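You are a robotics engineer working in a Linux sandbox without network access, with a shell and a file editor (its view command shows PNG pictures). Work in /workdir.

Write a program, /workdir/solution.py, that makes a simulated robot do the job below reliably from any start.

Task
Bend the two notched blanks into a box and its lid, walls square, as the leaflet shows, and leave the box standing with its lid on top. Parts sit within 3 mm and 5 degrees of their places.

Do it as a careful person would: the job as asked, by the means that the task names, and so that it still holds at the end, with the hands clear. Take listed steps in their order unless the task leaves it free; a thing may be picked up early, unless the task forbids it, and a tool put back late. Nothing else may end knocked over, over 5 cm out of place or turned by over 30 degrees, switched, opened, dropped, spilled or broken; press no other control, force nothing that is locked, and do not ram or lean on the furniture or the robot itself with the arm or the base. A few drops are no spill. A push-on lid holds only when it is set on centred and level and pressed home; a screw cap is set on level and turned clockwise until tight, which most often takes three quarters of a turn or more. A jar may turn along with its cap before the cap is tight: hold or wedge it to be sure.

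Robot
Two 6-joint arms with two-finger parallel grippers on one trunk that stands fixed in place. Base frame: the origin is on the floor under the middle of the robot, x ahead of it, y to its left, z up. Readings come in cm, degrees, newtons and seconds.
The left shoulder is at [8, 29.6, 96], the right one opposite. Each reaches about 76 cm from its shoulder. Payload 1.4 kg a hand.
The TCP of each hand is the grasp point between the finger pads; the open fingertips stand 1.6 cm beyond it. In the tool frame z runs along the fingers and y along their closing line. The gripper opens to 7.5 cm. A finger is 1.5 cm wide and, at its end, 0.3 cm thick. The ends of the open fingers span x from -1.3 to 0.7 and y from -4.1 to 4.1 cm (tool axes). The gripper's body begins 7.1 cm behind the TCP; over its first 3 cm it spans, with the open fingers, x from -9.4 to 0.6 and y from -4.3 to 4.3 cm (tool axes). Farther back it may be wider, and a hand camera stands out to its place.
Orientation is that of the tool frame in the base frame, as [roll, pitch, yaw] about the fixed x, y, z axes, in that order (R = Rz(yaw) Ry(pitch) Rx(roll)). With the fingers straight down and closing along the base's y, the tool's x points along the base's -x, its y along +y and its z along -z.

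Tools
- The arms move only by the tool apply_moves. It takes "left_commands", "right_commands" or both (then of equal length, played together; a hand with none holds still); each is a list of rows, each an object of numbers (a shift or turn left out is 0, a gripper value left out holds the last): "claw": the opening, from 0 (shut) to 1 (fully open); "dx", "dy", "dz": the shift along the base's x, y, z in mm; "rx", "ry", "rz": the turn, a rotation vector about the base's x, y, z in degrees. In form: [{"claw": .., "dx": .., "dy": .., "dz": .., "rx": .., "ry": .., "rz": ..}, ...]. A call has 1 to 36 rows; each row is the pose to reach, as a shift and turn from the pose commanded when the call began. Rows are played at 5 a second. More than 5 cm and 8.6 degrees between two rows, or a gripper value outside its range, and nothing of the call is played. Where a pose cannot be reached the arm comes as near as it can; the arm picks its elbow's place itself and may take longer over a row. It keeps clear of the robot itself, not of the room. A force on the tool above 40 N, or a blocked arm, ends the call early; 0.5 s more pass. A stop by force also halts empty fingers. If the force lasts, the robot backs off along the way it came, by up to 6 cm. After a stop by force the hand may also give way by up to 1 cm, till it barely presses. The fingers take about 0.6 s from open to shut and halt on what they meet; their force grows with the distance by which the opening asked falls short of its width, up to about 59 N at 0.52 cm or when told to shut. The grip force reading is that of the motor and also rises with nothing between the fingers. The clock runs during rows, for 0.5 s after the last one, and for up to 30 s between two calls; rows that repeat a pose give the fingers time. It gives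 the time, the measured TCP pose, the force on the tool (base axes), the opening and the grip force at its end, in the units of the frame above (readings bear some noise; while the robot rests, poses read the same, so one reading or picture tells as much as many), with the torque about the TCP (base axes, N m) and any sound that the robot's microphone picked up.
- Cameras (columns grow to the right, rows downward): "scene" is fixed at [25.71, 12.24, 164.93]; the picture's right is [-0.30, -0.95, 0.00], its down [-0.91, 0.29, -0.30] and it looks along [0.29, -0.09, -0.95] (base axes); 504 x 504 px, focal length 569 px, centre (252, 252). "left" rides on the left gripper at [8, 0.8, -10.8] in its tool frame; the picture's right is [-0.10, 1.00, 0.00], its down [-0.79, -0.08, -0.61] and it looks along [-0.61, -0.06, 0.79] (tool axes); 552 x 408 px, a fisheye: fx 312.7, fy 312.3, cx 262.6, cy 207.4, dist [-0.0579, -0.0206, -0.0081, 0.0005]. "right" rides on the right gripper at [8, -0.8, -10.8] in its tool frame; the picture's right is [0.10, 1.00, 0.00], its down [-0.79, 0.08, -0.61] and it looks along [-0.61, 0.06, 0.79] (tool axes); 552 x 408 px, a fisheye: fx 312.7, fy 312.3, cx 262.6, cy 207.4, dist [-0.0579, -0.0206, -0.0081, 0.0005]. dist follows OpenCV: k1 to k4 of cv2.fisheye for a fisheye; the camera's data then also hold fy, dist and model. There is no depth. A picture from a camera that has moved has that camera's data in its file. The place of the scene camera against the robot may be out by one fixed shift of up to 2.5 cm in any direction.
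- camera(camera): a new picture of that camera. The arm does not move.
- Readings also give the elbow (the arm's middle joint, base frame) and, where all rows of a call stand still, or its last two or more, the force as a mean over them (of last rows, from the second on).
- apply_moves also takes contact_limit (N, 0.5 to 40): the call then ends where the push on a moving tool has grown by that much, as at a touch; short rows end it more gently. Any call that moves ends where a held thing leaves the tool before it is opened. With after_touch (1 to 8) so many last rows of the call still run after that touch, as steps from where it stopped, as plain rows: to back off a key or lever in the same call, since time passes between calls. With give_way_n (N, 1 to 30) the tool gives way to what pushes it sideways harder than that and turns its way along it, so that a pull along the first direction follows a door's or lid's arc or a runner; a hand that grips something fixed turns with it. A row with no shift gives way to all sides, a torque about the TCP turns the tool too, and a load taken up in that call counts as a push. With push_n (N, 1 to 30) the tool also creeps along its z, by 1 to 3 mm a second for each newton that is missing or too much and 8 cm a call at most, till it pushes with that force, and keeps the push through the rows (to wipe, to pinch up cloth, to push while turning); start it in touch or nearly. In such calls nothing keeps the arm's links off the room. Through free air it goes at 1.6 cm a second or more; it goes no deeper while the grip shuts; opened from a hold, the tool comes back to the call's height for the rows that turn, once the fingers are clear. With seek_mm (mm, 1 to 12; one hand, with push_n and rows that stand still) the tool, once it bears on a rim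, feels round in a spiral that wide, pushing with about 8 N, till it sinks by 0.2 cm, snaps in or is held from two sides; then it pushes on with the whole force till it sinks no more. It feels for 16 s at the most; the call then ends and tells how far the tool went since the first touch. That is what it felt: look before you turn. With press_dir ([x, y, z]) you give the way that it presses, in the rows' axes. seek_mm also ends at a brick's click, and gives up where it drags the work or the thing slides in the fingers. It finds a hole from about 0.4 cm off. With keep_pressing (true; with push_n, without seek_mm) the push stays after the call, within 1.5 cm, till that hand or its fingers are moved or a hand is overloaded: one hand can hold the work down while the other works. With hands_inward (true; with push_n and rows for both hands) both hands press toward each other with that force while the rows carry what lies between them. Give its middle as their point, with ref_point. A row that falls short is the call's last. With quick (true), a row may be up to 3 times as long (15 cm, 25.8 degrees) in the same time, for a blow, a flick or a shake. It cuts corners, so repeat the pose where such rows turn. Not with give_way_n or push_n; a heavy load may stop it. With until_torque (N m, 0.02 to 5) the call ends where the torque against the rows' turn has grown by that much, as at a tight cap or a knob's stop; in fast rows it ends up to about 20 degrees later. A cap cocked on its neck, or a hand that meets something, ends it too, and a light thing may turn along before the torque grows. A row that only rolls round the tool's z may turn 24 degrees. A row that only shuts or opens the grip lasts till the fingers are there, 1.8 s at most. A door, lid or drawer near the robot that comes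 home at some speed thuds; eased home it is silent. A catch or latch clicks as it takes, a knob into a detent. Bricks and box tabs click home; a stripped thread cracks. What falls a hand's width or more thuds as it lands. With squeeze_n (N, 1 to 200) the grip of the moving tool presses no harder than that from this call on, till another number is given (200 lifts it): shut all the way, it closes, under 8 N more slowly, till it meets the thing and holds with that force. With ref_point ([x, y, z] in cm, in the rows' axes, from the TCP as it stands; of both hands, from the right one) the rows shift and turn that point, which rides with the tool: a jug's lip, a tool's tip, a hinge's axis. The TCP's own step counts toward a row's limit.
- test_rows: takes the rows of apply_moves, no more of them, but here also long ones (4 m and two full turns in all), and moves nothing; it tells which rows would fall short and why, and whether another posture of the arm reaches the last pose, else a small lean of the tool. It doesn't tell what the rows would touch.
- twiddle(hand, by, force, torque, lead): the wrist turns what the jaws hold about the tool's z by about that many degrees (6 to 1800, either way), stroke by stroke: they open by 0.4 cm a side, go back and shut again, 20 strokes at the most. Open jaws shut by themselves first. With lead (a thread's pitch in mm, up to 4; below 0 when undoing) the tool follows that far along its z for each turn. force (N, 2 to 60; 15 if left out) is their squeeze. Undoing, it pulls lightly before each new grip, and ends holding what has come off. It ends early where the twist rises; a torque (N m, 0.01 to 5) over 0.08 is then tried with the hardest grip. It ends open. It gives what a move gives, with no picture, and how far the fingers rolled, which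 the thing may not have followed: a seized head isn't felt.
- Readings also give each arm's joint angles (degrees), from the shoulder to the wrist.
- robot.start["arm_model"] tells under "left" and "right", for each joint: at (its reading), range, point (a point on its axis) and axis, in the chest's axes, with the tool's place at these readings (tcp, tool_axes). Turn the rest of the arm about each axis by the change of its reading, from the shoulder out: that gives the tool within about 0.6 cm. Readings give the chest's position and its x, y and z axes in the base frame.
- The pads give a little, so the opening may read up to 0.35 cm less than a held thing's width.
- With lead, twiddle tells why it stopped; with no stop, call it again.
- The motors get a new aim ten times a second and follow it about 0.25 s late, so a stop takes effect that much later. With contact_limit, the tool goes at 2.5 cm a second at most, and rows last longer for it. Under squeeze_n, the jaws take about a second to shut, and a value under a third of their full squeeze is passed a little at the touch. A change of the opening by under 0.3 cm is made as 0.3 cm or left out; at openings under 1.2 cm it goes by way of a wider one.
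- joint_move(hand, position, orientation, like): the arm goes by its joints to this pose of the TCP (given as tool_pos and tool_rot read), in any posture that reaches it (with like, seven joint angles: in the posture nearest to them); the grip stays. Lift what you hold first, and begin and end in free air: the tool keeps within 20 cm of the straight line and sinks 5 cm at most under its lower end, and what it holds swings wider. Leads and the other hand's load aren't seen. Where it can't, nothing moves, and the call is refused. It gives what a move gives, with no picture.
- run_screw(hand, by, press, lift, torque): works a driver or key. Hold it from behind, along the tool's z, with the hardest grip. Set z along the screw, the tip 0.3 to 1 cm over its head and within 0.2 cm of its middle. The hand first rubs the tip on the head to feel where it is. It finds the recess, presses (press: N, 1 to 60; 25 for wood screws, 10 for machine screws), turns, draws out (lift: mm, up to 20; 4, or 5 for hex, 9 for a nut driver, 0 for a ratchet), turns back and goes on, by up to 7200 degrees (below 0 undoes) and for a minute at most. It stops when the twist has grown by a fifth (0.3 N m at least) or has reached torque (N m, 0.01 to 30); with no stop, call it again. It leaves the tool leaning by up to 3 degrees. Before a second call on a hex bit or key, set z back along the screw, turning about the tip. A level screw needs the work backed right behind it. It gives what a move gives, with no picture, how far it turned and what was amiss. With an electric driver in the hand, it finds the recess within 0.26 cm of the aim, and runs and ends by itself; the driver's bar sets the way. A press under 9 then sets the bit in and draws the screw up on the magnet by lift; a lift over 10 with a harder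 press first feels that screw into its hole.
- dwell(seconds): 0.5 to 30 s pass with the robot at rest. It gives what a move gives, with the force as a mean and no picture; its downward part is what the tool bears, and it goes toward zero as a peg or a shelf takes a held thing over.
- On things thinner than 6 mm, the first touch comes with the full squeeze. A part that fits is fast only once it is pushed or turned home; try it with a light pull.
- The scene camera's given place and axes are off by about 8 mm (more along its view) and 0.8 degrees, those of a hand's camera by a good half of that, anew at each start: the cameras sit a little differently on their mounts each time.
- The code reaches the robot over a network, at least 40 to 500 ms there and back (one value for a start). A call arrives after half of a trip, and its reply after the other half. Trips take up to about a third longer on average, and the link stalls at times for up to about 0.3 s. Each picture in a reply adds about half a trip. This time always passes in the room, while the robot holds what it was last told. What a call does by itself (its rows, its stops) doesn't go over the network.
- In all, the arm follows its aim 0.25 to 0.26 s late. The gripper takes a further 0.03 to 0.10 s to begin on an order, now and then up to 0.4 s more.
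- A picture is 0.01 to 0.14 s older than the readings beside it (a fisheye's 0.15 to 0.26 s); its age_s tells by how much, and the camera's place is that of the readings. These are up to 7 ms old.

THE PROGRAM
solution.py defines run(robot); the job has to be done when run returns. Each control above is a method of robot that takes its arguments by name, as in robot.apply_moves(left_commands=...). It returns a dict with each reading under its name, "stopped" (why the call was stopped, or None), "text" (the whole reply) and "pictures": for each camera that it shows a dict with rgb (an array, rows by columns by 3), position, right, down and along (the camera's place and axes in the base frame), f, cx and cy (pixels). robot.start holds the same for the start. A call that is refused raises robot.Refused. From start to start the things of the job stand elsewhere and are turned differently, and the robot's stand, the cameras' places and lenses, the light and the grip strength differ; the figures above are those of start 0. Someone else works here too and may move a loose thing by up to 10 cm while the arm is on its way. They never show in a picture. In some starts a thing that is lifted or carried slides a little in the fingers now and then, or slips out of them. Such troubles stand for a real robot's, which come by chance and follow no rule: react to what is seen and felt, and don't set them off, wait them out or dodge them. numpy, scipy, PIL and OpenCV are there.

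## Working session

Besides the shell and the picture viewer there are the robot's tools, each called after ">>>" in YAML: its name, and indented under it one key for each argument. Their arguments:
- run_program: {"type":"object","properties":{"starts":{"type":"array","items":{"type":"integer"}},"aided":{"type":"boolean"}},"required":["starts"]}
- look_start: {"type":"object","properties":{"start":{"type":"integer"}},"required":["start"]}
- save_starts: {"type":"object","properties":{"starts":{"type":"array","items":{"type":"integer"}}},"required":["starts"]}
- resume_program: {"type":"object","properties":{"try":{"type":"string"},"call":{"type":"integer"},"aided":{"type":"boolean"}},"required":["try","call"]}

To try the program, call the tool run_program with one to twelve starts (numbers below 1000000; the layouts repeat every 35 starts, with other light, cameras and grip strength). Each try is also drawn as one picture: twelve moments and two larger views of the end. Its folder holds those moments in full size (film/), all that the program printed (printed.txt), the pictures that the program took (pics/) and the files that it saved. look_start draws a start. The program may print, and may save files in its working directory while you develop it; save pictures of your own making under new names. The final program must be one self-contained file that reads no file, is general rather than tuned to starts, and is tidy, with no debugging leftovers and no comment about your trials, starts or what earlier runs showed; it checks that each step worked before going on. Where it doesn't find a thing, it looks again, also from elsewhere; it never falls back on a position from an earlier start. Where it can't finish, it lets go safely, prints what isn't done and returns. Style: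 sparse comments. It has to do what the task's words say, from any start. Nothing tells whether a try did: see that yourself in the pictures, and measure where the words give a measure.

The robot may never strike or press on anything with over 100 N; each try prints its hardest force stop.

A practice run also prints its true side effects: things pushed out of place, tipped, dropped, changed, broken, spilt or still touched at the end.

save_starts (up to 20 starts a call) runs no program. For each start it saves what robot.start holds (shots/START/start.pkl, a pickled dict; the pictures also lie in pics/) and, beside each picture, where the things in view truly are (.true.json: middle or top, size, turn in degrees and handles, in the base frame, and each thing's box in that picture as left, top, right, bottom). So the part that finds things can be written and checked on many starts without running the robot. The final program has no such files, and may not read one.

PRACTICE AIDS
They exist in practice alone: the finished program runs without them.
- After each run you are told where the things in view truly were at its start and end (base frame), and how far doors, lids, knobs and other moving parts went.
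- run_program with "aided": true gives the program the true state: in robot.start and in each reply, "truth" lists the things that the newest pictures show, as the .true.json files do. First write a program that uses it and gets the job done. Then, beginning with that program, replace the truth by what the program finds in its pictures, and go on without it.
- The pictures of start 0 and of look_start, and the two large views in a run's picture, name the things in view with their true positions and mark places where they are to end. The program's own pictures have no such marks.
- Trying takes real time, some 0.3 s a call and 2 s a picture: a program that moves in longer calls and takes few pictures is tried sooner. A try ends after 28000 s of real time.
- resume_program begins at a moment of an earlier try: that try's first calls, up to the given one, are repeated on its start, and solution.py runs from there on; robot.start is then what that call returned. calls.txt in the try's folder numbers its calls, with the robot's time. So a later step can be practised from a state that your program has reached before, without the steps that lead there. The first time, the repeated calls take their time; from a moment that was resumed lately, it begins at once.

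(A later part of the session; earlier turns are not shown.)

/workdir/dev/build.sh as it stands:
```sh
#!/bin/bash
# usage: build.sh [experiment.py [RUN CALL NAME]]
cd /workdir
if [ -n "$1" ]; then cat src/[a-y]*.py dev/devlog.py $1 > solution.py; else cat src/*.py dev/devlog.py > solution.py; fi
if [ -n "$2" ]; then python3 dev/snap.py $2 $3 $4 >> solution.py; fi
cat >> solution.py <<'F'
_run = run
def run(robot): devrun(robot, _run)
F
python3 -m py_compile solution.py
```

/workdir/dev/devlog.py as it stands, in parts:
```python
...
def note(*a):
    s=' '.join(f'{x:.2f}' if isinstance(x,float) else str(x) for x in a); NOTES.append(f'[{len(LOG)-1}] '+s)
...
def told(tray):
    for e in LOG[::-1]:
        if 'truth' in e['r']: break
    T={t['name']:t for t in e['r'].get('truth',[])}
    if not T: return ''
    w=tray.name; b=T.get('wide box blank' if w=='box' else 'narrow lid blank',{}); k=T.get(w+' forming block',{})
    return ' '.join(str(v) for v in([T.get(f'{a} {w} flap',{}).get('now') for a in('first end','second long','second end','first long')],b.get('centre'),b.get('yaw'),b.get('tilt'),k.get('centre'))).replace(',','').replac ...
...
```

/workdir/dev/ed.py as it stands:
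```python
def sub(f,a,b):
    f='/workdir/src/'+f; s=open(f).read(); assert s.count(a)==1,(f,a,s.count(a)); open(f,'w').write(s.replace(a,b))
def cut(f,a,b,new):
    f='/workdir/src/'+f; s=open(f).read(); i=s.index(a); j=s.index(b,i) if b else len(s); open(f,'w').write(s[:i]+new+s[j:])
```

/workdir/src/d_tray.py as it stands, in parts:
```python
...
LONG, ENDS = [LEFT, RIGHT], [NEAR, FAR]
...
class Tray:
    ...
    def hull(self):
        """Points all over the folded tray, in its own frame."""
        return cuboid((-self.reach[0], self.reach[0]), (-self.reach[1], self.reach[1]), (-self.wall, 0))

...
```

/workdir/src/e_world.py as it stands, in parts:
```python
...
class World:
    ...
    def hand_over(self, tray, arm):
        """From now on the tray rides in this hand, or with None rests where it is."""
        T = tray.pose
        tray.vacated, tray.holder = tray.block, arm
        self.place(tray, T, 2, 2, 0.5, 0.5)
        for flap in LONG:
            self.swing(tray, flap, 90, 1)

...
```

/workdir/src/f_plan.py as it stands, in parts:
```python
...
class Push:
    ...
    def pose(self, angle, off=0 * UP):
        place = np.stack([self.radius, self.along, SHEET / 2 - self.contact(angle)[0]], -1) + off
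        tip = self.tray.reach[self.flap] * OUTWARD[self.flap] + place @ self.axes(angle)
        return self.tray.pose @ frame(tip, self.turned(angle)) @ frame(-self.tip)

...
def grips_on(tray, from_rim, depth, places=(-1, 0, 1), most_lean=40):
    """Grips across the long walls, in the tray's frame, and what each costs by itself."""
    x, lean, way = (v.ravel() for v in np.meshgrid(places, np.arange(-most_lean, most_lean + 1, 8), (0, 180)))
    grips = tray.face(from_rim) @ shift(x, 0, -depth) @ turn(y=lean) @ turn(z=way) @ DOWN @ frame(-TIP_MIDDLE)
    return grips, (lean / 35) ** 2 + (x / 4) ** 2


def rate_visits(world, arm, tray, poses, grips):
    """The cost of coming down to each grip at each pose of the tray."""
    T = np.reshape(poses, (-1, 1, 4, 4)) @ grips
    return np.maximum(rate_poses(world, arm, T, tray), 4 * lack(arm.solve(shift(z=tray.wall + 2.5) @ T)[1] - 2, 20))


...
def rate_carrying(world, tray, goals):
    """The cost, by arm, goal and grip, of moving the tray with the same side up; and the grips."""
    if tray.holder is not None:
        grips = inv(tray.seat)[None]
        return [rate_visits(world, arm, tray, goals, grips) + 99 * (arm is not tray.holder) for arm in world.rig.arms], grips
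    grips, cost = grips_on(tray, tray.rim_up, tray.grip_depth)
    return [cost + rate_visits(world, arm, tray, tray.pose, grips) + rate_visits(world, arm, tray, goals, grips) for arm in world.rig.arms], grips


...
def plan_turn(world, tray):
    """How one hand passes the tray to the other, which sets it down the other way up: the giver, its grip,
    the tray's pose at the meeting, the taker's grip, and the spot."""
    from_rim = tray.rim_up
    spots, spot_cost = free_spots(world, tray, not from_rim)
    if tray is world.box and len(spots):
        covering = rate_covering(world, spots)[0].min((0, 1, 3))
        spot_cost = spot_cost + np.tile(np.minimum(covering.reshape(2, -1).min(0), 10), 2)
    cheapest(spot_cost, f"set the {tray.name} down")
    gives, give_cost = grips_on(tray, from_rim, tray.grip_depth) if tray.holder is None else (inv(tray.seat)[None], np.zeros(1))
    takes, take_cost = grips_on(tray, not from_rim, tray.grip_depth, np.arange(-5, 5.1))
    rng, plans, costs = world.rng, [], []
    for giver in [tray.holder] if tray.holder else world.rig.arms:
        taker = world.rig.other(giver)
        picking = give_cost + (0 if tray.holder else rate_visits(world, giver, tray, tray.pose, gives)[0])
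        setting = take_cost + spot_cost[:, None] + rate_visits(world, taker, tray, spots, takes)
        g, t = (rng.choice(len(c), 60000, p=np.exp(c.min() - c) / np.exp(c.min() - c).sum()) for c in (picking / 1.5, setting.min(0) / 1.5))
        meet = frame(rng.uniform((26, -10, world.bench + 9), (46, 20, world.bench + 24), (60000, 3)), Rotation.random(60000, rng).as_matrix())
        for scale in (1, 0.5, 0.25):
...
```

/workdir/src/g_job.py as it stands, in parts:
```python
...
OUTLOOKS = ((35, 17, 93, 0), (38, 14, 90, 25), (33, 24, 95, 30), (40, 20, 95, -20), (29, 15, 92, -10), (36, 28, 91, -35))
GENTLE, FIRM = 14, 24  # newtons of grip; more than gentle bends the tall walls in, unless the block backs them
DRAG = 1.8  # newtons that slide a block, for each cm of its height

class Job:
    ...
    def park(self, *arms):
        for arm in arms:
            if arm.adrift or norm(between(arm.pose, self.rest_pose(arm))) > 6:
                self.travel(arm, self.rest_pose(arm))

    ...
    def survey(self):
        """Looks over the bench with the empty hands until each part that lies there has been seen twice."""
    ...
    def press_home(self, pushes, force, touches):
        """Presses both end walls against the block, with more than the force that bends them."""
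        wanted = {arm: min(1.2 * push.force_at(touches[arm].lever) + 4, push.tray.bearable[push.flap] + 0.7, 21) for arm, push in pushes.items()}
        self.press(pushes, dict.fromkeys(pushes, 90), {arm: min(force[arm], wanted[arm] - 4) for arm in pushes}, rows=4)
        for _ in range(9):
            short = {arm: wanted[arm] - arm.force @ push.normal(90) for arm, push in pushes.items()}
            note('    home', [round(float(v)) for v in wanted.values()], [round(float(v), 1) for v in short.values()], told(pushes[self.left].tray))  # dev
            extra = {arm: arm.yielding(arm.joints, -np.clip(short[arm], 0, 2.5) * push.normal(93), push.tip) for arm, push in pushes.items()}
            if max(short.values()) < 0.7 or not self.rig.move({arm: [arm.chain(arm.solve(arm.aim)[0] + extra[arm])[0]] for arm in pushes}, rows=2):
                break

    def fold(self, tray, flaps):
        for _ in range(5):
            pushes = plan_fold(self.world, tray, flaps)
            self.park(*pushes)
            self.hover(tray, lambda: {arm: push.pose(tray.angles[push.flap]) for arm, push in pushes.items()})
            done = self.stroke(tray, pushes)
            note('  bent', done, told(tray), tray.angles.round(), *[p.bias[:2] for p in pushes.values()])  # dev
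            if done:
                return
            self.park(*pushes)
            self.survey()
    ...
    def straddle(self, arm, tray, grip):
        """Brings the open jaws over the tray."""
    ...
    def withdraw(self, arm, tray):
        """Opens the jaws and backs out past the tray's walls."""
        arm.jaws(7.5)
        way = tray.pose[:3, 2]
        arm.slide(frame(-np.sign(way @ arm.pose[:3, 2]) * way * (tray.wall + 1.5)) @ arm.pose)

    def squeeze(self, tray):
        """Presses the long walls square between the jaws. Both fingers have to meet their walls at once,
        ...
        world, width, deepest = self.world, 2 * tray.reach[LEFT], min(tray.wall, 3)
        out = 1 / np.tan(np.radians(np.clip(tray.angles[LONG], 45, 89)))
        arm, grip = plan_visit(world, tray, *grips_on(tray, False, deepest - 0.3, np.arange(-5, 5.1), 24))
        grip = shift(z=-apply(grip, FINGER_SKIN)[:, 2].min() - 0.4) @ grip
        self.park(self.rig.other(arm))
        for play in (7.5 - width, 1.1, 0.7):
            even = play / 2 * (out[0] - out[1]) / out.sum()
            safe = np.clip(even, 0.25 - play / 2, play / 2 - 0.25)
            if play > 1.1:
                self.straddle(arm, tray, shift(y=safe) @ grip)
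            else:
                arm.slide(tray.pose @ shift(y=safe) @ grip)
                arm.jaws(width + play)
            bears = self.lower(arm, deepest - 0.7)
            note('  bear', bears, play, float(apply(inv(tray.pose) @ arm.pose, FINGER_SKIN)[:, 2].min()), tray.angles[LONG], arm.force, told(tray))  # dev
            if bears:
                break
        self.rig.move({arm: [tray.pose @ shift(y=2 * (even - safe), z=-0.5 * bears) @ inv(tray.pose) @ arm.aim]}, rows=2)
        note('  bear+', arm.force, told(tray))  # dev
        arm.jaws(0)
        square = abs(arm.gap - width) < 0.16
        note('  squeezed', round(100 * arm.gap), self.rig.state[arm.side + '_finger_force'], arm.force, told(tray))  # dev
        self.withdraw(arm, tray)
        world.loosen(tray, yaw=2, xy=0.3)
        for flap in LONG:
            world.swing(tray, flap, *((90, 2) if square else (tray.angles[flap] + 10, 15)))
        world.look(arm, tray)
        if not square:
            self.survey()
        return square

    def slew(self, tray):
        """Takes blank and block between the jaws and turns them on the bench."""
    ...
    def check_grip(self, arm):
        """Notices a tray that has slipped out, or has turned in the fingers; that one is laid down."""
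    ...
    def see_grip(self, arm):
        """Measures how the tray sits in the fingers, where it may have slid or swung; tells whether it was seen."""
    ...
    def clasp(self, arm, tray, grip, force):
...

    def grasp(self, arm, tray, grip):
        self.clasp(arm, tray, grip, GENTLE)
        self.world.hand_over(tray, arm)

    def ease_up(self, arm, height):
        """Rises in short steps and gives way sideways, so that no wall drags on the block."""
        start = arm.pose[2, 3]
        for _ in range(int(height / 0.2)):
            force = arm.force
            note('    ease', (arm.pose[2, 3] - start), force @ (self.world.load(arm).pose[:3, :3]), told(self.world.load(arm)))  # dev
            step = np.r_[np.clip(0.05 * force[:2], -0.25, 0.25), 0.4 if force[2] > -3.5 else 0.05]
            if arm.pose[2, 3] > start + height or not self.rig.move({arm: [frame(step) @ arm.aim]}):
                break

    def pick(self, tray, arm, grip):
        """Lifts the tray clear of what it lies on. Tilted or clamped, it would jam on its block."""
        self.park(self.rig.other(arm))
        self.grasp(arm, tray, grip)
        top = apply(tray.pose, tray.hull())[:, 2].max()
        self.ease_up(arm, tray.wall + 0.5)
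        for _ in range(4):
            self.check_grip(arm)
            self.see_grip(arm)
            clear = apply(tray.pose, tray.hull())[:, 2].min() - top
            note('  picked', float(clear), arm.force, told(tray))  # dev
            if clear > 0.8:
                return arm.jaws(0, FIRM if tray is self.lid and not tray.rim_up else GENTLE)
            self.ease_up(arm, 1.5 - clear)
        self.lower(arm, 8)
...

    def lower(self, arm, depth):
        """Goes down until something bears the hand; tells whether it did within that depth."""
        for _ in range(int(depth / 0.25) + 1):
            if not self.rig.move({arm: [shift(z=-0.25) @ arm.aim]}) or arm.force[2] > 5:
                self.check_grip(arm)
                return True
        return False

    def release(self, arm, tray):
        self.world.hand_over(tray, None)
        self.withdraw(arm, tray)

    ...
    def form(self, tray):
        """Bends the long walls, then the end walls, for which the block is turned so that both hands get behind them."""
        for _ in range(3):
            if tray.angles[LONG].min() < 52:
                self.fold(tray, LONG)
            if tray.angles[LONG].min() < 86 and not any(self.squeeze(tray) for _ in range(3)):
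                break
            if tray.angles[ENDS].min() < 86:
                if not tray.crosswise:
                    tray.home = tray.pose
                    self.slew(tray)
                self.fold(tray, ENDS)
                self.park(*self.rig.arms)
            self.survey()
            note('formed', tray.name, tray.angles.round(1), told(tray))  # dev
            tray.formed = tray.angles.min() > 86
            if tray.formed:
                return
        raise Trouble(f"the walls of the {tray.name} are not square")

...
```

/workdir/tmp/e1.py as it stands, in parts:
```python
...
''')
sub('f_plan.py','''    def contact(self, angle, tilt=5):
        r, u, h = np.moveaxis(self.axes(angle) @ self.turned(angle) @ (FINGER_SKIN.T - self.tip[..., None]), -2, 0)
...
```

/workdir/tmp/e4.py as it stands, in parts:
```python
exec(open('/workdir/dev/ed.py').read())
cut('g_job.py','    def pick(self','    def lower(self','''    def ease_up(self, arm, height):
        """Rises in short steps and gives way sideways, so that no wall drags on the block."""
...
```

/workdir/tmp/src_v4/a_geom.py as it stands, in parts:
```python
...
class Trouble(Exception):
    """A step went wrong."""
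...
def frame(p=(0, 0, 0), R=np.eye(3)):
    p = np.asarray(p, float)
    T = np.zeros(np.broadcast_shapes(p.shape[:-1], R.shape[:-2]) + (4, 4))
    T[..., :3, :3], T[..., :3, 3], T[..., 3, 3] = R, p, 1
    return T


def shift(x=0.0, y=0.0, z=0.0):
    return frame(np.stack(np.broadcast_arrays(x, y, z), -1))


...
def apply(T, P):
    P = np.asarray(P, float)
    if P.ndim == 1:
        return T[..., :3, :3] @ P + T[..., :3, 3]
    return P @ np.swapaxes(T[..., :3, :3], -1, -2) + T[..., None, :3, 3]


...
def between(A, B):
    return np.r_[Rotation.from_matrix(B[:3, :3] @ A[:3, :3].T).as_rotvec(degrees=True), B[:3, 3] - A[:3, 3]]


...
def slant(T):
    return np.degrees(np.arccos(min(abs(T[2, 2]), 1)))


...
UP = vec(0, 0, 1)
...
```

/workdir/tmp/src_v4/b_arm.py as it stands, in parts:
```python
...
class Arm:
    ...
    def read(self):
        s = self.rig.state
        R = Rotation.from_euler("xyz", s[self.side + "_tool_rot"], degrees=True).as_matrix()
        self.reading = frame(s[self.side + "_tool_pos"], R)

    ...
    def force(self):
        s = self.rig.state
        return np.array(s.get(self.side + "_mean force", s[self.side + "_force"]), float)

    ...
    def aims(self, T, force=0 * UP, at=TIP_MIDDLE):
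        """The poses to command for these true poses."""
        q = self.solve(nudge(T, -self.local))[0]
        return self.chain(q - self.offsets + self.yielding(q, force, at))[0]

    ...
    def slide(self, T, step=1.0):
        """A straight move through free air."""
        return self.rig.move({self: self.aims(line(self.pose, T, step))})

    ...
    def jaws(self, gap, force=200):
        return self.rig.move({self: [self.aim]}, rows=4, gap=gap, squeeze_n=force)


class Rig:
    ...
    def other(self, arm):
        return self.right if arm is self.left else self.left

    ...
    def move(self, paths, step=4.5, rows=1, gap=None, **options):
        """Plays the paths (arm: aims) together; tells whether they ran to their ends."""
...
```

```bash
cd /workdir; grep -E "bear|squeezed" runs/037*/notes.txt | grep -v "start8" | cut -c6-170; awk -F'[][]' '$2>=179 && $2<=230' runs/037_start8/notes.txt | sed -E 's/ +/ /g; s/\[49.*//' | cut -c1-130
```

```text
037_start3/notes.txt:[78]   bear True 2.10 -2.13 [63.34 62.55] [ 1.02 -0.77  5.22] 
037_start3/notes.txt:[79]   bear+ [ 0.17 -0.36 10.61] 
037_start3/notes.txt:[80]   squeezed 538 54.10 [ 1.32 -0.2  10.12] 
037_start3/notes.txt:[298]   bear True 1.70 -1.65 [64.41 56.43] [ 1.76 -1.55  8.02] [0.0 65.9 0.0 57.6] [46.6 -0.1 79.1] -37.0 180 [46.5 -0.1 77.5]
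037_start3/notes.txt:[299]   bear+ [-1.2   0.43 12.48] [0.0 65.9 0.0 57.7] [46.6 -0.1 79.0] -37.0 180 [46.5 -0.1 77.5]
037_start3/notes.txt:[300]   squeezed 589 53.80 [ 1.05 -1.35 12.4 ] [0.0 89.0 0.0 88.9] [46.5 -0.1 79.0] -37.0 180 [46.5 -0.1 77.5]
037_start6/notes.txt:[74]   bear True 2.10 -2.02 [64.38 58.63] [ 0.26 -0.14 11.  ] [0.0 64.0 0.0 59.7] [42.3 7.9 80.4] -15.0 180 [42.4 8.0 78.2]
037_start6/notes.txt:[75]   bear+ [ 0.85 -0.17 17.9 ] [0.0 64.0 0.0 59.7] [42.3 7.9 80.4] -15.0 180 [42.4 8.0 78.2]
037_start6/notes.txt:[76]   squeezed 541 53.30 [-1.53  0.66 14.24] [0.0 89.1 0.0 91.2] [42.3 8.0 80.4] -15.0 180 [42.4 8.0 78.2]
037_start6/notes.txt:[231]   bear True 1.70 -1.17 [63.38 45.73] [3.78 2.39 6.79] [0.0 64.4 0.0 45.7] [48.3 -4.6 79.1] -12.0 180 [48.3 -4.7 77.5]
037_start6/notes.txt:[232]   bear+ [-2.74 -1.1  10.24] [0.0 64.4 0.0 45.7] [48.3 -4.6 79.0] -12.0 180 [48.3 -4.7 77.5]
037_start6/notes.txt:[233]   squeezed 0 40.50 [-0.31 -1.14 19.37] [0.0 64.5 0.0 52.0] [48.3 -4.6 79.0] -12.0 180 [48.3 -4.7 77.5]
037_start6/notes.txt:[260]   bear True 1.70 -1.39 [74.47 51.25] [1.55 0.62 8.25] [0.0 64.5 0.0 52.0] [48.2 -4.7 79.0] -12.0 180 [48.3 -4.7 77.5]
037_start6/notes.txt:[261]   bear+ [ 2.16  1.62 15.27] [0.0 64.5 0.0 52.0] [48.2 -4.7 79.0] -12.0 180 [48.3 -4.7 77.5]
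037_start6/notes.txt:[262]   squeezed 590 53.00 [-0.63  0.05 12.58] [0.0 86.8 0.0 90.1] [48.2 -4.7 79.0] -12.0 180 [48.3 -4.7 77.5]
037_start9/notes.txt:[69]   bear True 2.10 -1.90 [61.34 60.92] [ 1.19 -0.07  5.1 ] 
037_start9/notes.txt:[70]   bear+ [-1.5   0.5   9.89] 
037_start9/notes.txt:[71]   squeezed 542 48.90 [-1.14  0.65  8.06] 
037_start9/notes.txt:[234]   bear True 1.70 -1.56 [55.77 63.02] [1.2  0.88 8.19] [0.0 55.6 0.0 63.3] [52.0 -1.4 79.0] 12.0 180 [52.0 -1.5 77.5]
037_start9/notes.txt:[235]   bear+ [-0.8  -0.53 12.97] [0.0 55.7 0.0 63.3] [52.0 -1.4 79.0] 12.0 180 [52.0 -1.5 77.5]
037_start9/notes.txt:[236]   squeezed 592 49.20 [-1.93 -1.16 12.09] [0.0 88.7 0.0 87.5] [52.1 -1.4 79.0] 12.0 180 [52.0 -1.5 77.5]
[179] see l box 91 137 chi 2 [0.0, 0.1, -1.8, 0.5, -0.3, 0.0] [89, 89, 90, 90]
[179] slewn [48.7 12.99 80.31] -20.26 
[179] lid 
[179] plan lid [6.2 6. 6.3] 1 [-27.3, -15.3, 2.7, 0.1, 1.8, 0.0] N 26/30 m 30 3 [15.2, -10.0, 4.5, 0.4, 1.7, 0.0] N 27/31 m 20
[183] see l lid 99 172 chi 6 [-0.5, -0.4, 0.3, 0.3, -0.1, 0.2] [0, 0, 0, 0]
[184] see r lid 85 149 chi 2 [0.0, 0.3, 0.1, -0.2, -0.1, -0.1] [0, 0, 0, 0]
[194] see l lid 100 144 chi 4 [-0.2, 0.2, -0.2, -0.2, -0.4, 0.1] [0, 0, 0, 0]
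[195] see r lid 80 114 chi 1 [-0.1, -0.1, 0.1, -0.0, 0.3, -0.1] [0, 0, 0, 0]
[195] l at -2.27 r 1.88 hold 0.55 [ 0. -0.] F [ 1. -1. 20.] | [-0. 0. -0. -0.]
[195] r at 3.94 r 1.84 hold 0.63 [ 0. -0.1] F [-1. -1. 20.] | [0.0 0.1 0.0 0.1] 
[197] see l lid 99 145 chi 2 [0.1, 0.2, -0.1, -0.2, -0.1, -0.3] [0, 0, 0, 4]
[198] see r lid 79 113 chi 0 [-0.2, 0.1, 0.1, -0.0, 0.0, -0.1] [0, 0, 0, 4]
[198] l at -2.16 r 1.89 hold 0.54 [ 0. -0.] F [ 7. -1. 25.] | [-0. 0. -0. 4.]
[198] r at 7.94 r 1.85 hold 0.62 [ 0. -0.1] F [ 2. 0. 26.] | [0.0 0.2 0.0 3.8] 
[200] see l lid 99 150 chi 1 [0.1, 0.2, 0.0, -0.1, 0.0, -0.0] [0, 13, 0, 5]
[201] see r lid 90 128 chi 1 [-0.4, -0.1, 0.1, 0.0, 0.1, 0.0] [0, 13, 0, 5]
[201] l at 11.02 r 1.84 hold 0.62 [-0. -0.] F [ 1. -1. 27.] | [-0. 13. 0. 5.]
[201] r at 8.68 r 1.88 hold 0.59 [ 0. -0.1] F [ 2. -0. 25.] | [0.0 12.6 0.0 5.3] 
[203] see l lid 95 139 chi 2 [0.3, -0.5, -0.0, 0.1, -0.0, 0.1] [0, 22, 0, 18]
[204] see r lid 94 126 chi 1 [-0.5, 0.2, 0.1, -0.1, 0.0, -0.1] [0, 22, 0, 18]
[204] l at 22.08 r 1.80 hold 0.68 [-0.1 -0. ] F [ 2. -1. 27.] | [-0. 22. 0. 18.]
[204] r at 23.24 r 1.60 hold 0.93 [ 0. -0.1] F [ 1. -1. 27.] | [0.0 22.1 0.0 17.6] 
[206] see l lid 97 233 chi 1 [-0.0, -0.4, 0.2, 0.1, -0.1, 0.0] [0, 32, 0, 27]
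[207] see r lid 87 149 chi 1 [-0.5, -0.1, -0.2, -0.1, -0.0, -0.1] [0, 32, 0, 27]
[207] l at 32.55 r 1.51 hold 0.73 [-0.1 -0.1] F [ 2. 2. 29.] | [-0. 32. 0. 27.]
[207] r at 32.83 r 1.60 hold 0.97 [ 0. -0.1] F [ 2. -1. 27.] | [0.0 32.0 0.0 25.9] 
[209] see l lid 100 237 chi 3 [0.5, -0.3, 0.0, -0.0, -0.0, -0.0] [0, 40, 0, 27]
[210] see r lid 96 161 chi 0 [0.0, 0.1, -0.3, -0.1, -0.1, -0.1] [0, 40, 0, 27]
[210] l at 42.13 r 1.52 hold 0.76 [-0.1 -0.1] F [ 1. -0. 30.] | [-0. 40. 0. 27.]
[210] r at 38.65 r 1.54 hold 1.05 [-0. -0.1] F [ 3. -1. 28.] | [0.0 40.2 0.0 30.9] 
[212] see l lid 100 240 chi 6 [0.1, 0.1, -0.1, 0.0, -0.0, -0.1] [0, 41, 0, 27]
[213] see r lid 96 159 chi 1 [0.1, -0.2, -0.5, -0.1, -0.1, -0.0] [0, 41, 0, 27]
[213] l at 41.12 r 1.52 hold 0.76 [-0.1 -0.1] F [ 6. 3. 30.] | [-0. 41. -0. 27.]
[213] r at 49.72 r 1.50 hold 1.13 [-0.1 -0.2] F [ 1. 0. 29.] | [0.0 40.8 0.0 36.5] 
[215] see l lid 99 233 chi 8 [-0.1, -0.1, 0.1, -0.0, -0.1, 0.1] [0, 41, 0, 27]
[216] see r lid 95 157 chi 0 [-0.0, 0.0, -0.0, 0.0, -0.0, 0.1] [0, 41, 0, 27]
[216] l at 42.47 r 1.52 hold 0.77 [-0.1 -0.1] F [ 5. -1. 31.] | [-0. 41. -0. 27.]
[216] r at 51.39 r 1.50 hold 1.14 [-0.1 -0.2] F [-0. -2. 27.] | [0.0 41.6 0.0 36.6] 
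[218] see l lid 100 234 chi 11 [0.2, -0.1, 0.0, 0.0, 0.0, -0.0] [0, 43, 0, 27]
[219] see r lid 96 159 chi 0 [0.0, -0.1, 0.0, -0.1, -0.0, -0.0] [0, 43, 0, 27]
[219] l at 44.98 r 1.52 hold 0.78 [-0.1 -0.1] F [ 4. 2. 32.] | [-0. 43. -0. 27.]
[219] r at 51.79 r 1.50 hold 1.15 [-0.1 -0.2] F [ 1. -2. 27.] | [0.0 43.7 0.0 36.7] 
[221] see l lid 99 233 chi 13 [0.2, -0.1, -0.2, -0.0, -0.1, -0.0] [0, 47, 0, 27]
[222] see r lid 96 160 chi 0 [-0.2, -0.2, -0.4, 0.0, -0.1, -0.0] [0, 47, 0, 27]
[222] l at 47.78 r 1.52 hold 0.78 [-0.1 -0.1] F [ 5. 2. 32.] | [-0. 47. -0. 27.]
[222] r at 55.71 r 1.50 hold 1.16 [-0.1 -0.2] F [-1. -1. 28.] | [0.0 47.5 0.0 38.4] 
[224] see l lid 100 181 chi 0 [0.2, -0.1, 0.2, 0.0, 0.0, -0.1] [0, 56, 0, 58]
[225] see r lid 96 159 chi 2 [-0.4, 0.3, 0.7, 0.0, -0.0, -0.0] [0, 56, 0, 64]
[225] l at 57.94 r 1.53 hold 0.81 [-0.1 -0.1] F [ 1. 2. 33.] | [-0. 56. -0. 64.]
[225] r at 58.15 r 1.53 hold 1.12 [-0.1 -0.1] F [-1. -1. 27.] | [0.0 56.5 0.0 38.5] 
[226] bent True [0.0 56.5 0.0 38.5] 
[226] cheapest reach the lid 0.21
[229] see r lid 96 299 chi 9 [0.1, 0.4, 0.6, -0.1, 0.2, -0.0] [0, 57, 0, 39]
```

```bash
cd /workdir; cat > tmp/e5.py <<'E'
exec(open('/workdir/dev/ed.py').read())
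cut('g_job.py','    def grasp(self','    def lower(self','''    def grasp(self, arm, tray, grip):
        self.clasp(arm, tray, grip, GENTLE if grip[2, 2] > 0 else FIRM)
        self.world.hand_over(tray, arm)

    def pick(self, tray, arm, grip):
        """Lifts the tray clear. Its walls drag on the block, and it would jam if the wrist gave way to that."""
        self.park(self.rig.other(arm))
        self.grasp(arm, tray, grip)
        start, top, pull = arm.pose, apply(tray.pose, tray.hull())[:, 2].max(), 3
        for rise in np.arange(0.3, tray.wall + 2.2, 0.6):
            if not self.rig.move({arm: [arm.aims(shift(z=rise) @ start, pull * UP, tray.seat[:3, 3])]}, rows=2):
                break
            pull = np.clip(-arm.force[2], 1.5, 9)
            note('    lift', float(rise), between(start, arm.pose), arm.force @ tray.pose[:3, :3], told(tray)[20:])  # dev
        for _ in range(4):
            self.check_grip(arm)
            self.see_grip(arm)
            clear = apply(tray.pose, tray.hull())[:, 2].min() - top
            note('  picked', float(clear), slant(tray.pose), arm.force, told(tray))  # dev
            if clear > 0.6:
                return
            arm.slide(frame(-1.2 * np.sign(tray.pose[2, 0]) * tray.pose[:3, 0] * (1, 1, 0)) @ arm.pose)  # unhooks the low end
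            arm.slide(shift(z=1.5 - clear) @ arm.pose, 0.4)
        self.lower(arm, 8)
        self.release(arm, tray)
        raise Trouble(f"the {tray.name} does not come free")

''')
sub('g_job.py','GENTLE, FIRM = 14, 24  # newtons of grip; more than gentle bends the tall walls in, unless the block backs them','GENTLE, FIRM = 14, 25  # newtons of grip; a firm one bends the walls in, unless it is near the floor or the block backs them')
sub('g_job.py','z=-0.5 * bears','z=-0.9 * bears')
sub('g_job.py','''            if play > 1.1:
                self.straddle(arm, tray, shift(y=safe) @ grip)
            else:
                arm.slide(tray.pose @ shift(y=safe) @ grip)
                arm.jaws(width + play)
''','''            if play > 1.1:
                self.straddle(arm, tray, shift(y=safe) @ grip)
            else:
                arm.slide(tray.pose @ shift(y=safe) @ grip)
                arm.jaws(width + play)
            if tray.angles[LONG].min() < STEEP:
                return self.withdraw(arm, tray)
''')
sub('g_job.py','''        if not square:
            self.survey()
        return square
''','''        if not square:
            self.survey()
''')
sub('g_job.py','(tray.angles[flap] + 10, 15)','(tray.angles[flap], 15)')
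sub('g_job.py','DRAG = 1.8','STEEP = 51  # the jaws slide off flatter walls\nDRAG = 1.8')
cut('g_job.py','        for _ in range(3):\n            if tray.angles[LONG].min() < 52','        raise Trouble(f"the walls of the {tray.name} are not square")','''        for _ in range(9):
            if tray.angles[LONG].min() < STEEP:
                self.fold(tray, LONG)
            elif tray.angles[LONG].min() < SQUARE:
                self.squeeze(tray)
            elif tray.angles[ENDS].min() < SQUARE:
                if not tray.crosswise:
                    tray.home = tray.pose
                    self.slew(tray)
                self.fold(tray, ENDS)
                self.park(*self.rig.arms)
                self.survey()
            else:
                note('formed', tray.name, tray.angles.round(1), told(tray))  # dev
                tray.formed = True
                return
''')
sub('g_job.py','STEEP = 51  # the jaws slide off flatter walls','STEEP, SQUARE = 51, 86.5  # the jaws slide off walls that are less than steep')
sub('f_plan.py','''def rate_visits(''','''def carrying_grips(tray, from_rim, places=(-1, 0, 1)):
    """Grips whose fingertips are near the floor, where the walls are stiff."""
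    return grips_on(tray, from_rim, tray.grip_depth if from_rim else 1.4, places)


def rate_visits(''')
sub('f_plan.py','grips, cost = grips_on(tray, tray.rim_up, tray.grip_depth)','grips, cost = carrying_grips(tray, tray.rim_up)')
sub('f_plan.py','grips_on(tray, from_rim, tray.grip_depth) if','carrying_grips(tray, from_rim) if')
sub('f_plan.py','grips_on(tray, not from_rim, tray.grip_depth, np.arange(-5, 5.1))','carrying_grips(tray, not from_rim, np.arange(-5, 5.1))')
E
python3 tmp/e5.py; dev/build.sh; echo ok
```

```text
ok
```

>>> run_program:
  starts: [5,12,4,10,17,18]
  aided: true

```text
start 5: the program ran to its end; ended at 1085 s after 708 calls; force stops 0; side effects: none; picture: runs/044_start5/film.png
truly, at the start (base frame, cm): 
truly, at the end (base frame, cm): narrow lid blank middle [50.4, 25.1, 79.7], turned -75.0 degrees; second end lid flap middle [48.5, 32.1, 78.6], turned to 89.9 degrees (shut 0.0, open 90.0); first long lid flap middle [47.5, 24.3, 78.6], turned to 89.7 degrees (shut 0.0, open 90.0); first long box flap middle [47.6, 24.5, 77.8], turned to 91.9 degrees (shut 0.0, open 90.0); second long lid flap middle [53.2, 25.9, 78.6], turned to 90.7 degrees (shut 0.0, open 90.0); square steel offcut middle [46.6, -54.7, 76.2], turned 174.0 degrees; first end lid flap middle [52.3, 18.1, 78.6], turned to 89.5 degrees (shut 0.0, open 90.0); second end box flap middle [52.0, 18.5, 77.8], turned to 90.2 degrees (shut 0.0, open 90.0); square steel offcut middle [46.3, -57.2, 76.1], turned 104.0 degrees; square steel offcut middle [49.7, -56.1, 76.2], turned 148.0 degrees; square steel offcut middle [52.9, -54.0, 76.3], turned 160.0 degrees; square steel offcut middle [46.5, -60.4, 76.3], turned 118.0 degrees; box forming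 block middle [47.4, 8.3, 78.2], turned -11.0 degrees; square steel offcut middle [51.5, -58.5, 76.0], turned 111.0 degrees; square steel offcut middle [54.7, -55.8, 76.2], turned 137.0 degrees; small tapping hammer middle [53.6, -27.7, 76.9], turned -170.0 degrees
truly, parts that move: second long lid flap turns from 0 (shut) to 90 (open) degrees: 0 at the start, 0 to 90.7 on the way, 90.7 at the end; first long lid flap turns from 0 (shut) to 90 (open) degrees: 0 at the start, 0 to 89.7 on the way, 89.7 at the end; first long box flap turns from 0 (shut) to 90 (open) degrees: 91 at the start, 90.8 to 91.9 on the way, 91.9 at the end; second end lid flap turns from 0 (shut) to 90 (open) degrees: 0 at the start, 0 to 90.7 on the way, 89.9 at the end; first end box flap turns from 0 (shut) to 90 (open) degrees: 91 at the start, 91 to 91 on the way, 91 at the end; first end lid flap turns from 0 (shut) to 90 (open) degrees: 0 at the start, 0 to 91.7 on the way, 89.5 at the end; second long box flap turns from 0 (shut) to 90 (open) degrees: 90.6 at the start, 90.5 to 91.5 on the way, 91.5 at the end; second end box flap turns from 0 (shut) to 90 (open) degrees: 90.2 at the start, 90.2 to 90.2 on the way, 90.2 at the end
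Looking again: the walls of the lid did not bend.
Done: the box stands with its lid on.

start 12: the program ran to its end; ended at 1023 s after 527 calls; force stops 0; side effects: none; picture: runs/044_start12/film.png
truly, at the start (base frame, cm): 
truly, at the end (base frame, cm): wide box blank middle [45.7, 1.8, 77.6], turned 11.0 degrees; narrow lid blank middle [45.4, -5.2, 79.1], turned -5.0 degrees; square steel offcut middle [36.6, -54.7, 76.2], turned 174.0 degrees; square steel offcut middle [42.9, -54.0, 76.3], turned 160.0 degrees; square steel offcut middle [36.3, -57.2, 76.1], turned 104.0 degrees; square steel offcut middle [39.7, -56.1, 76.2], turned 148.0 degrees; small tapping hammer middle [43.6, -27.7, 76.9], turned -170.0 degrees; square steel offcut middle [44.7, -55.8, 76.2], turned 137.0 degrees; square steel offcut middle [36.5, -60.4, 76.3], turned 118.0 degrees; square steel offcut middle [41.5, -58.5, 76.0], turned 111.0 degrees; lid middle [63.8, -42.8, 91.2], turned 97.0 degrees; square steel offcut middle [42.7, -61.7, 76.3], turned 178.0 degrees; box forming block middle [44.2, 9.4, 78.2], turned 18.0 degrees; square steel offcut middle [35.5, -64.7, 76.1], turned 143.0 degrees; square steel offcut middle [39.8, -64.1, 76.3], turned 154.0 degrees; square steel offcut middle [44.6, -62.1, 76.1], turned 129.0 degrees
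truly, parts that move: first long lid flap turns from 0 (shut) to 90 (open) degrees: 0 at the start, 0 to 90.7 on the way, 90.7 at the end; second long lid flap turns from 0 (shut) to 90 (open) degrees: 0.1 at the start, 0.1 to 89.1 on the way, 89.1 at the end; first long box flap turns from 0 (shut) to 90 (open) degrees: 90.5 at the start, 90.3 to 90.5 on the way, 90.5 at the end; second end lid flap turns from 0 (shut) to 90 (open) degrees: 0 at the start, 0 to 65 on the way, 64.8 at the end; first end lid flap turns from 0 (shut) to 90 (open) degrees: 0 at the start, 0 to 92.9 on the way, 92.8 at the end; second end box flap turns from 0 (shut) to 90 (open) degrees: 90.9 at the start, 90.8 to 90.9 on the way, 90.8 at the end; second long box flap turns from 0 (shut) to 90 (open) degrees: 91.2 at the start, 91.1 to 91.2 on the way, 91.2 at the end; first end box flap turns from 0 (shut) to 90 (open) degrees: 90.3 at the start, 90.3 to 90.4 on the way, 90.4 at the end
Looking again: the box slipped in the right hand.
Looking again: no clear way to reach the box.
Looking again: no clear way to reach the box.
Looking again: no clear way to reach the box.
Looking again: no clear way to reach the box.
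Looking again: no clear way to reach the box.
Looking again: no clear way to reach the box.
Looking again: no clear way to reach the box.
Looking again: no clear way to reach the box.
Looking again: no clear way to reach the box.
Not done: the lid is not seen to be on the standing box

start 4: the program ran to its end; ended at 981 s after 535 calls; force stops 0; side effects: none; picture: runs/044_start4/film.png
truly, at the start (base frame, cm): 
truly, at the end (base frame, cm): narrow lid blank middle [50.5, -10.3, 79.7], turned 17.0 degrees; square steel offcut middle [46.6, -49.7, 76.2], turned 174.0 degrees; square steel offcut middle [46.3, -52.2, 76.1], turned 104.0 degrees; square steel offcut middle [49.8, -51.1, 76.2], turned 148.0 degrees; second end lid flap middle [43.6, -12.4, 78.6], turned to 92.1 degrees (shut 0.0, open 90.0); square steel offcut middle [46.5, -55.4, 76.3], turned 118.0 degrees; second end box flap middle [43.7, -12.4, 77.8], turned to 90.4 degrees (shut 0.0, open 90.0); square steel offcut middle [52.9, -49.0, 76.3], turned 160.0 degrees; square steel offcut middle [51.5, -53.5, 76.0], turned 111.0 degrees; box forming block middle [51.1, 16.0, 78.2], turned 13.0 degrees; square steel offcut middle [45.5, -59.6, 76.1], turned 143.0 degrees; square steel offcut middle [54.7, -50.8, 76.2], turned 137.0 degrees; first long lid flap middle [51.3, -13.1, 78.6], turned to 91.4 degrees (shut 0.0, open 90.0); second long box flap middle [51.2, -13.0, 77.8], turned to 90.5 degrees (shut 0.0, open 90.0); square steel offcut middle [49.8, -59.1, 76.3], turned 154.0 degrees; square steel offcut middle [52.8, -56.7, 76.3], turned 178.0 degrees
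truly, parts that move: first end box flap turns from 0 (shut) to 90 (open) degrees: 35 at the start, 35 to 91.1 on the way, 90.8 at the end; second end box flap turns from 0 (shut) to 90 (open) degrees: 35.2 at the start, 35.2 to 90.5 on the way, 90.4 at the end; second long lid flap turns from 0 (shut) to 90 (open) degrees: 0 at the start, 0 to 89.4 on the way, 89.4 at the end; second end lid flap turns from 0 (shut) to 90 (open) degrees: 0 at the start, 0 to 92.4 on the way, 92.1 at the end; second long box flap turns from 0 (shut) to 90 (open) degrees: 88.7 at the start, 88.7 to 90.5 on the way, 90.5 at the end; first long box flap turns from 0 (shut) to 90 (open) degrees: 92.7 at the start, 92.5 to 93 on the way, 93 at the end; first long lid flap turns from 0 (shut) to 90 (open) degrees: 0 at the start, 0 to 91.4 on the way, 91.4 at the end; first end lid flap turns from 0 (shut) to 90 (open) degrees: 0 at the start, 0 to 90.2 on the way, 90 at the end
Looking again: lost sight of the lid.
Done: the box stands with its lid on.

start 10: the program ran to its end; ended at 765 s after 451 calls; force stops 0; side effects: none; picture: runs/044_start10/film.png
truly, at the start (base frame, cm): 
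truly, at the end (base frame, cm): narrow lid blank middle [46.8, 18.9, 79.7], turned 77.0 degrees; second long lid flap middle [44.0, 19.6, 78.6], turned to 90.0 degrees (shut 0.0, open 90.0); first long box flap middle [44.0, 19.5, 77.8], turned to 91.0 degrees (shut 0.0, open 90.0); lid forming block middle [44.5, -13.8, 77.5], turned -5.0 degrees; second end lid flap middle [45.2, 11.9, 78.6], turned to 90.2 degrees (shut 0.0, open 90.0); second end box flap middle [45.0, 12.0, 77.8], turned to 90.0 degrees (shut 0.0, open 90.0); square steel offcut middle [46.6, -59.7, 76.2], turned 174.0 degrees; small tapping hammer middle [53.6, -32.6, 76.9], turned -170.0 degrees; square steel offcut middle [46.3, -62.2, 76.1], turned 104.0 degrees; square steel offcut middle [49.8, -61.1, 76.2], turned 148.0 degrees; square steel offcut middle [52.9, -59.0, 76.3], turned 160.0 degrees; square steel offcut middle [46.5, -65.4, 76.3], turned 118.0 degrees; square steel offcut middle [54.7, -60.8, 76.2], turned 137.0 degrees; square steel offcut middle [51.5, -63.5, 76.0], turned 111.0 degrees; lid middle [71.7, -36.7, 91.2], turned 93.0 degrees; square steel offcut middle [45.5, -69.6, 76.1], turned 143.0 degrees
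truly, parts that move: second long box flap turns from 0 (shut) to 90 (open) degrees: 0 at the start, 0 to 91.1 on the way, 91 at the end; first long box flap turns from 0 (shut) to 90 (open) degrees: 0 at the start, 0 to 91.1 on the way, 91 at the end; first end box flap turns from 0 (shut) to 90 (open) degrees: 0 at the start, 0 to 91.5 on the way, 91.2 at the end; second end box flap turns from 0 (shut) to 90 (open) degrees: 0 at the start, 0 to 90.1 on the way, 90 at the end; first end lid flap turns from 0 (shut) to 90 (open) degrees: 0 at the start, 0 to 92.1 on the way, 91.9 at the end; second long lid flap turns from 0 (shut) to 90 (open) degrees: 0 at the start, 0 to 90 on the way, 90 at the end; first long lid flap turns from 0 (shut) to 90 (open) degrees: 0 at the start, 0 to 90.9 on the way, 90.9 at the end; second end lid flap turns from 0 (shut) to 90 (open) degrees: 0 at the start, 0 to 90.4 on the way, 90.2 at the end
Looking again: lost sight of the box.
Done: the box stands with its lid on.

start 17: the program ran to its end; ended at 939 s after 573 calls; force stops 0; side effects: none; picture: runs/044_start17/film.png
truly, at the start (base frame, cm): 
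truly, at the end (base frame, cm): narrow lid blank middle [38.5, 25.6, 79.7], turned -75.0 degrees; second end lid flap middle [36.6, 32.5, 78.6], turned to 90.5 degrees (shut 0.0, open 90.0); first long lid flap middle [35.7, 24.8, 78.6], turned to 94.4 degrees (shut 0.0, open 90.0); second long box flap middle [35.9, 24.9, 77.8], turned to 91.7 degrees (shut 0.0, open 90.0); second long lid flap middle [41.3, 26.3, 78.6], turned to 88.6 degrees (shut 0.0, open 90.0); first end lid flap middle [40.3, 18.6, 78.6], turned to 91.5 degrees (shut 0.0, open 90.0); first end box flap middle [40.2, 18.8, 77.8], turned to 90.3 degrees (shut 0.0, open 90.0); small tapping hammer middle [38.6, -27.6, 76.9], turned -170.0 degrees; square steel offcut middle [31.6, -54.7, 76.2], turned 174.0 degrees; square steel offcut middle [37.9, -54.0, 76.3], turned 160.0 degrees; square steel offcut middle [34.8, -56.1, 76.2], turned 148.0 degrees; square steel offcut middle [31.3, -57.2, 76.1], turned 104.0 degrees; lid middle [58.7, -39.5, 91.2], turned 97.0 degrees; square steel offcut middle [39.7, -55.8, 76.2], turned 137.0 degrees; lid forming block middle [32.1, -11.8, 77.5], turned -44.0 degrees; square steel offcut middle [36.5, -58.5, 76.0], turned 111.0 degrees
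truly, parts that move: first long box flap turns from 0 (shut) to 90 (open) degrees: 0 at the start, 0 to 92.7 on the way, 92.7 at the end; second long box flap turns from 0 (shut) to 90 (open) degrees: 0 at the start, 0 to 91.7 on the way, 91.7 at the end; first end box flap turns from 0 (shut) to 90 (open) degrees: 0 at the start, 0 to 90.6 on the way, 90.3 at the end; second end box flap turns from 0 (shut) to 90 (open) degrees: 0 at the start, 0 to 91.1 on the way, 90.8 at the end; second long lid flap turns from 0 (shut) to 90 (open) degrees: 0 at the start, 0 to 88.6 on the way, 88.6 at the end; second end lid flap turns from 0 (shut) to 90 (open) degrees: 0 at the start, 0 to 90.6 on the way, 90.5 at the end; first long lid flap turns from 0 (shut) to 90 (open) degrees: 0 at the start, 0 to 97.8 on the way, 94.4 at the end; first end lid flap turns from 0 (shut) to 90 (open) degrees: 0 at the start, 0 to 91.8 on the way, 91.5 at the end
Done: the box stands with its lid on.

start 18: the program ran to its end; ended at 758 s after 489 calls; force stops 0; side effects: none; picture: runs/044_start18/film.png
truly, at the start (base frame, cm): wide box blank middle [41.4, 14.6, 80.4], turned -21.0 degrees; narrow lid blank middle [47.5, -0.8, 79.0], turned -19.0 degrees; small tapping hammer middle [43.6, -27.7, 76.9], turned -170.0 degrees; second end box flap middle [33.2, 17.8, 80.4], turned to 0.0 degrees (shut 0.0, open 90.0); lid middle [61.7, -40.7, 91.2], turned 92.0 degrees; second long box flap middle [43.0, 18.8, 80.4], turned to 0.0 degrees (shut 0.0, open 90.0); square steel offcut middle [42.9, -54.0, 76.3], turned 160.0 degrees; first long box flap middle [39.7, 10.4, 80.4], turned to 0.0 degrees (shut 0.0, open 90.0); first long lid flap middle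 [46.2, -4.6, 79.0], turned to 0.0 degrees (shut 0.0, open 90.0); square steel offcut middle [36.6, -54.7, 76.2], turned 174.0 degrees; box forming block middle [41.4, 14.6, 78.2], turned -21.0 degrees; square steel offcut middle [39.7, -56.1, 76.2], turned 148.0 degrees; square steel offcut middle [44.7, -55.8, 76.2], turned 137.0 degrees; square steel offcut middle [36.3, -57.2, 76.1], turned 104.0 degrees; square steel offcut middle [41.5, -58.5, 76.0], turned 111.0 degrees; first end box flap middle [49.6, 11.4, 80.4], turned to 0.0 degrees (shut 0.0, open 90.0)
truly, at the end (base frame, cm): narrow lid blank middle [42.4, -12.9, 79.7], turned -28.0 degrees; square steel offcut middle [36.6, -54.7, 76.2], turned 174.0 degrees; first long lid flap middle [41.1, -15.5, 78.6], turned to 90.5 degrees (shut 0.0, open 90.0); first long box flap middle [41.3, -15.4, 77.8], turned to 91.9 degrees (shut 0.0, open 90.0); box forming block middle [41.5, 16.2, 78.2], turned -28.0 degrees; square steel offcut middle [42.9, -54.0, 76.3], turned 160.0 degrees; small tapping hammer middle [43.6, -27.7, 76.9], turned -170.0 degrees; square steel offcut middle [39.7, -56.1, 76.2], turned 148.0 degrees; square steel offcut middle [36.3, -57.2, 76.1], turned 104.0 degrees; lid middle [61.7, -40.7, 91.2], turned 92.0 degrees; square steel offcut middle [44.7, -55.8, 76.2], turned 137.0 degrees; second end lid flap middle [36.1, -9.6, 78.6], turned to 92.7 degrees (shut 0.0, open 90.0); first end box flap middle [36.3, -9.8, 77.8], turned to 90.4 degrees (shut 0.0, open 90.0); square steel offcut middle [41.5, -58.5, 76.0], turned 111.0 degrees; square steel offcut middle [36.5, -60.4, 76.3], turned 118.0 degrees; second long lid flap middle [43.8, -10.3, 78.6], turned to 90.8 degrees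 (shut 0.0, open 90.0)
truly, parts that move: second end box flap turns from 0 (shut) to 90 (open) degrees: 0 at the start, 0 to 91.1 on the way, 90.7 at the end; second long box flap turns from 0 (shut) to 90 (open) degrees: 0 at the start, 0 to 91.2 on the way, 91.2 at the end; first long box flap turns from 0 (shut) to 90 (open) degrees: 0 at the start, 0 to 91.9 on the way, 91.9 at the end; first long lid flap turns from 0 (shut) to 90 (open) degrees: 0 at the start, 0 to 90.5 on the way, 90.5 at the end; first end box flap turns from 0 (shut) to 90 (open) degrees: 0 at the start, 0 to 90.6 on the way, 90.4 at the end; second end lid flap turns from 0 (shut) to 90 (open) degrees: 0 at the start, 0 to 93.2 on the way, 92.7 at the end; second long lid flap turns from 0 (shut) to 90 (open) degrees: 0 at the start, 0 to 90.8 on the way, 90.8 at the end; first end lid flap turns from 0 (shut) to 90 (open) degrees: 0 at the start, 0 to 89.6 on the way, 89.4 at the end
Done: the box stands with its lid on.
```

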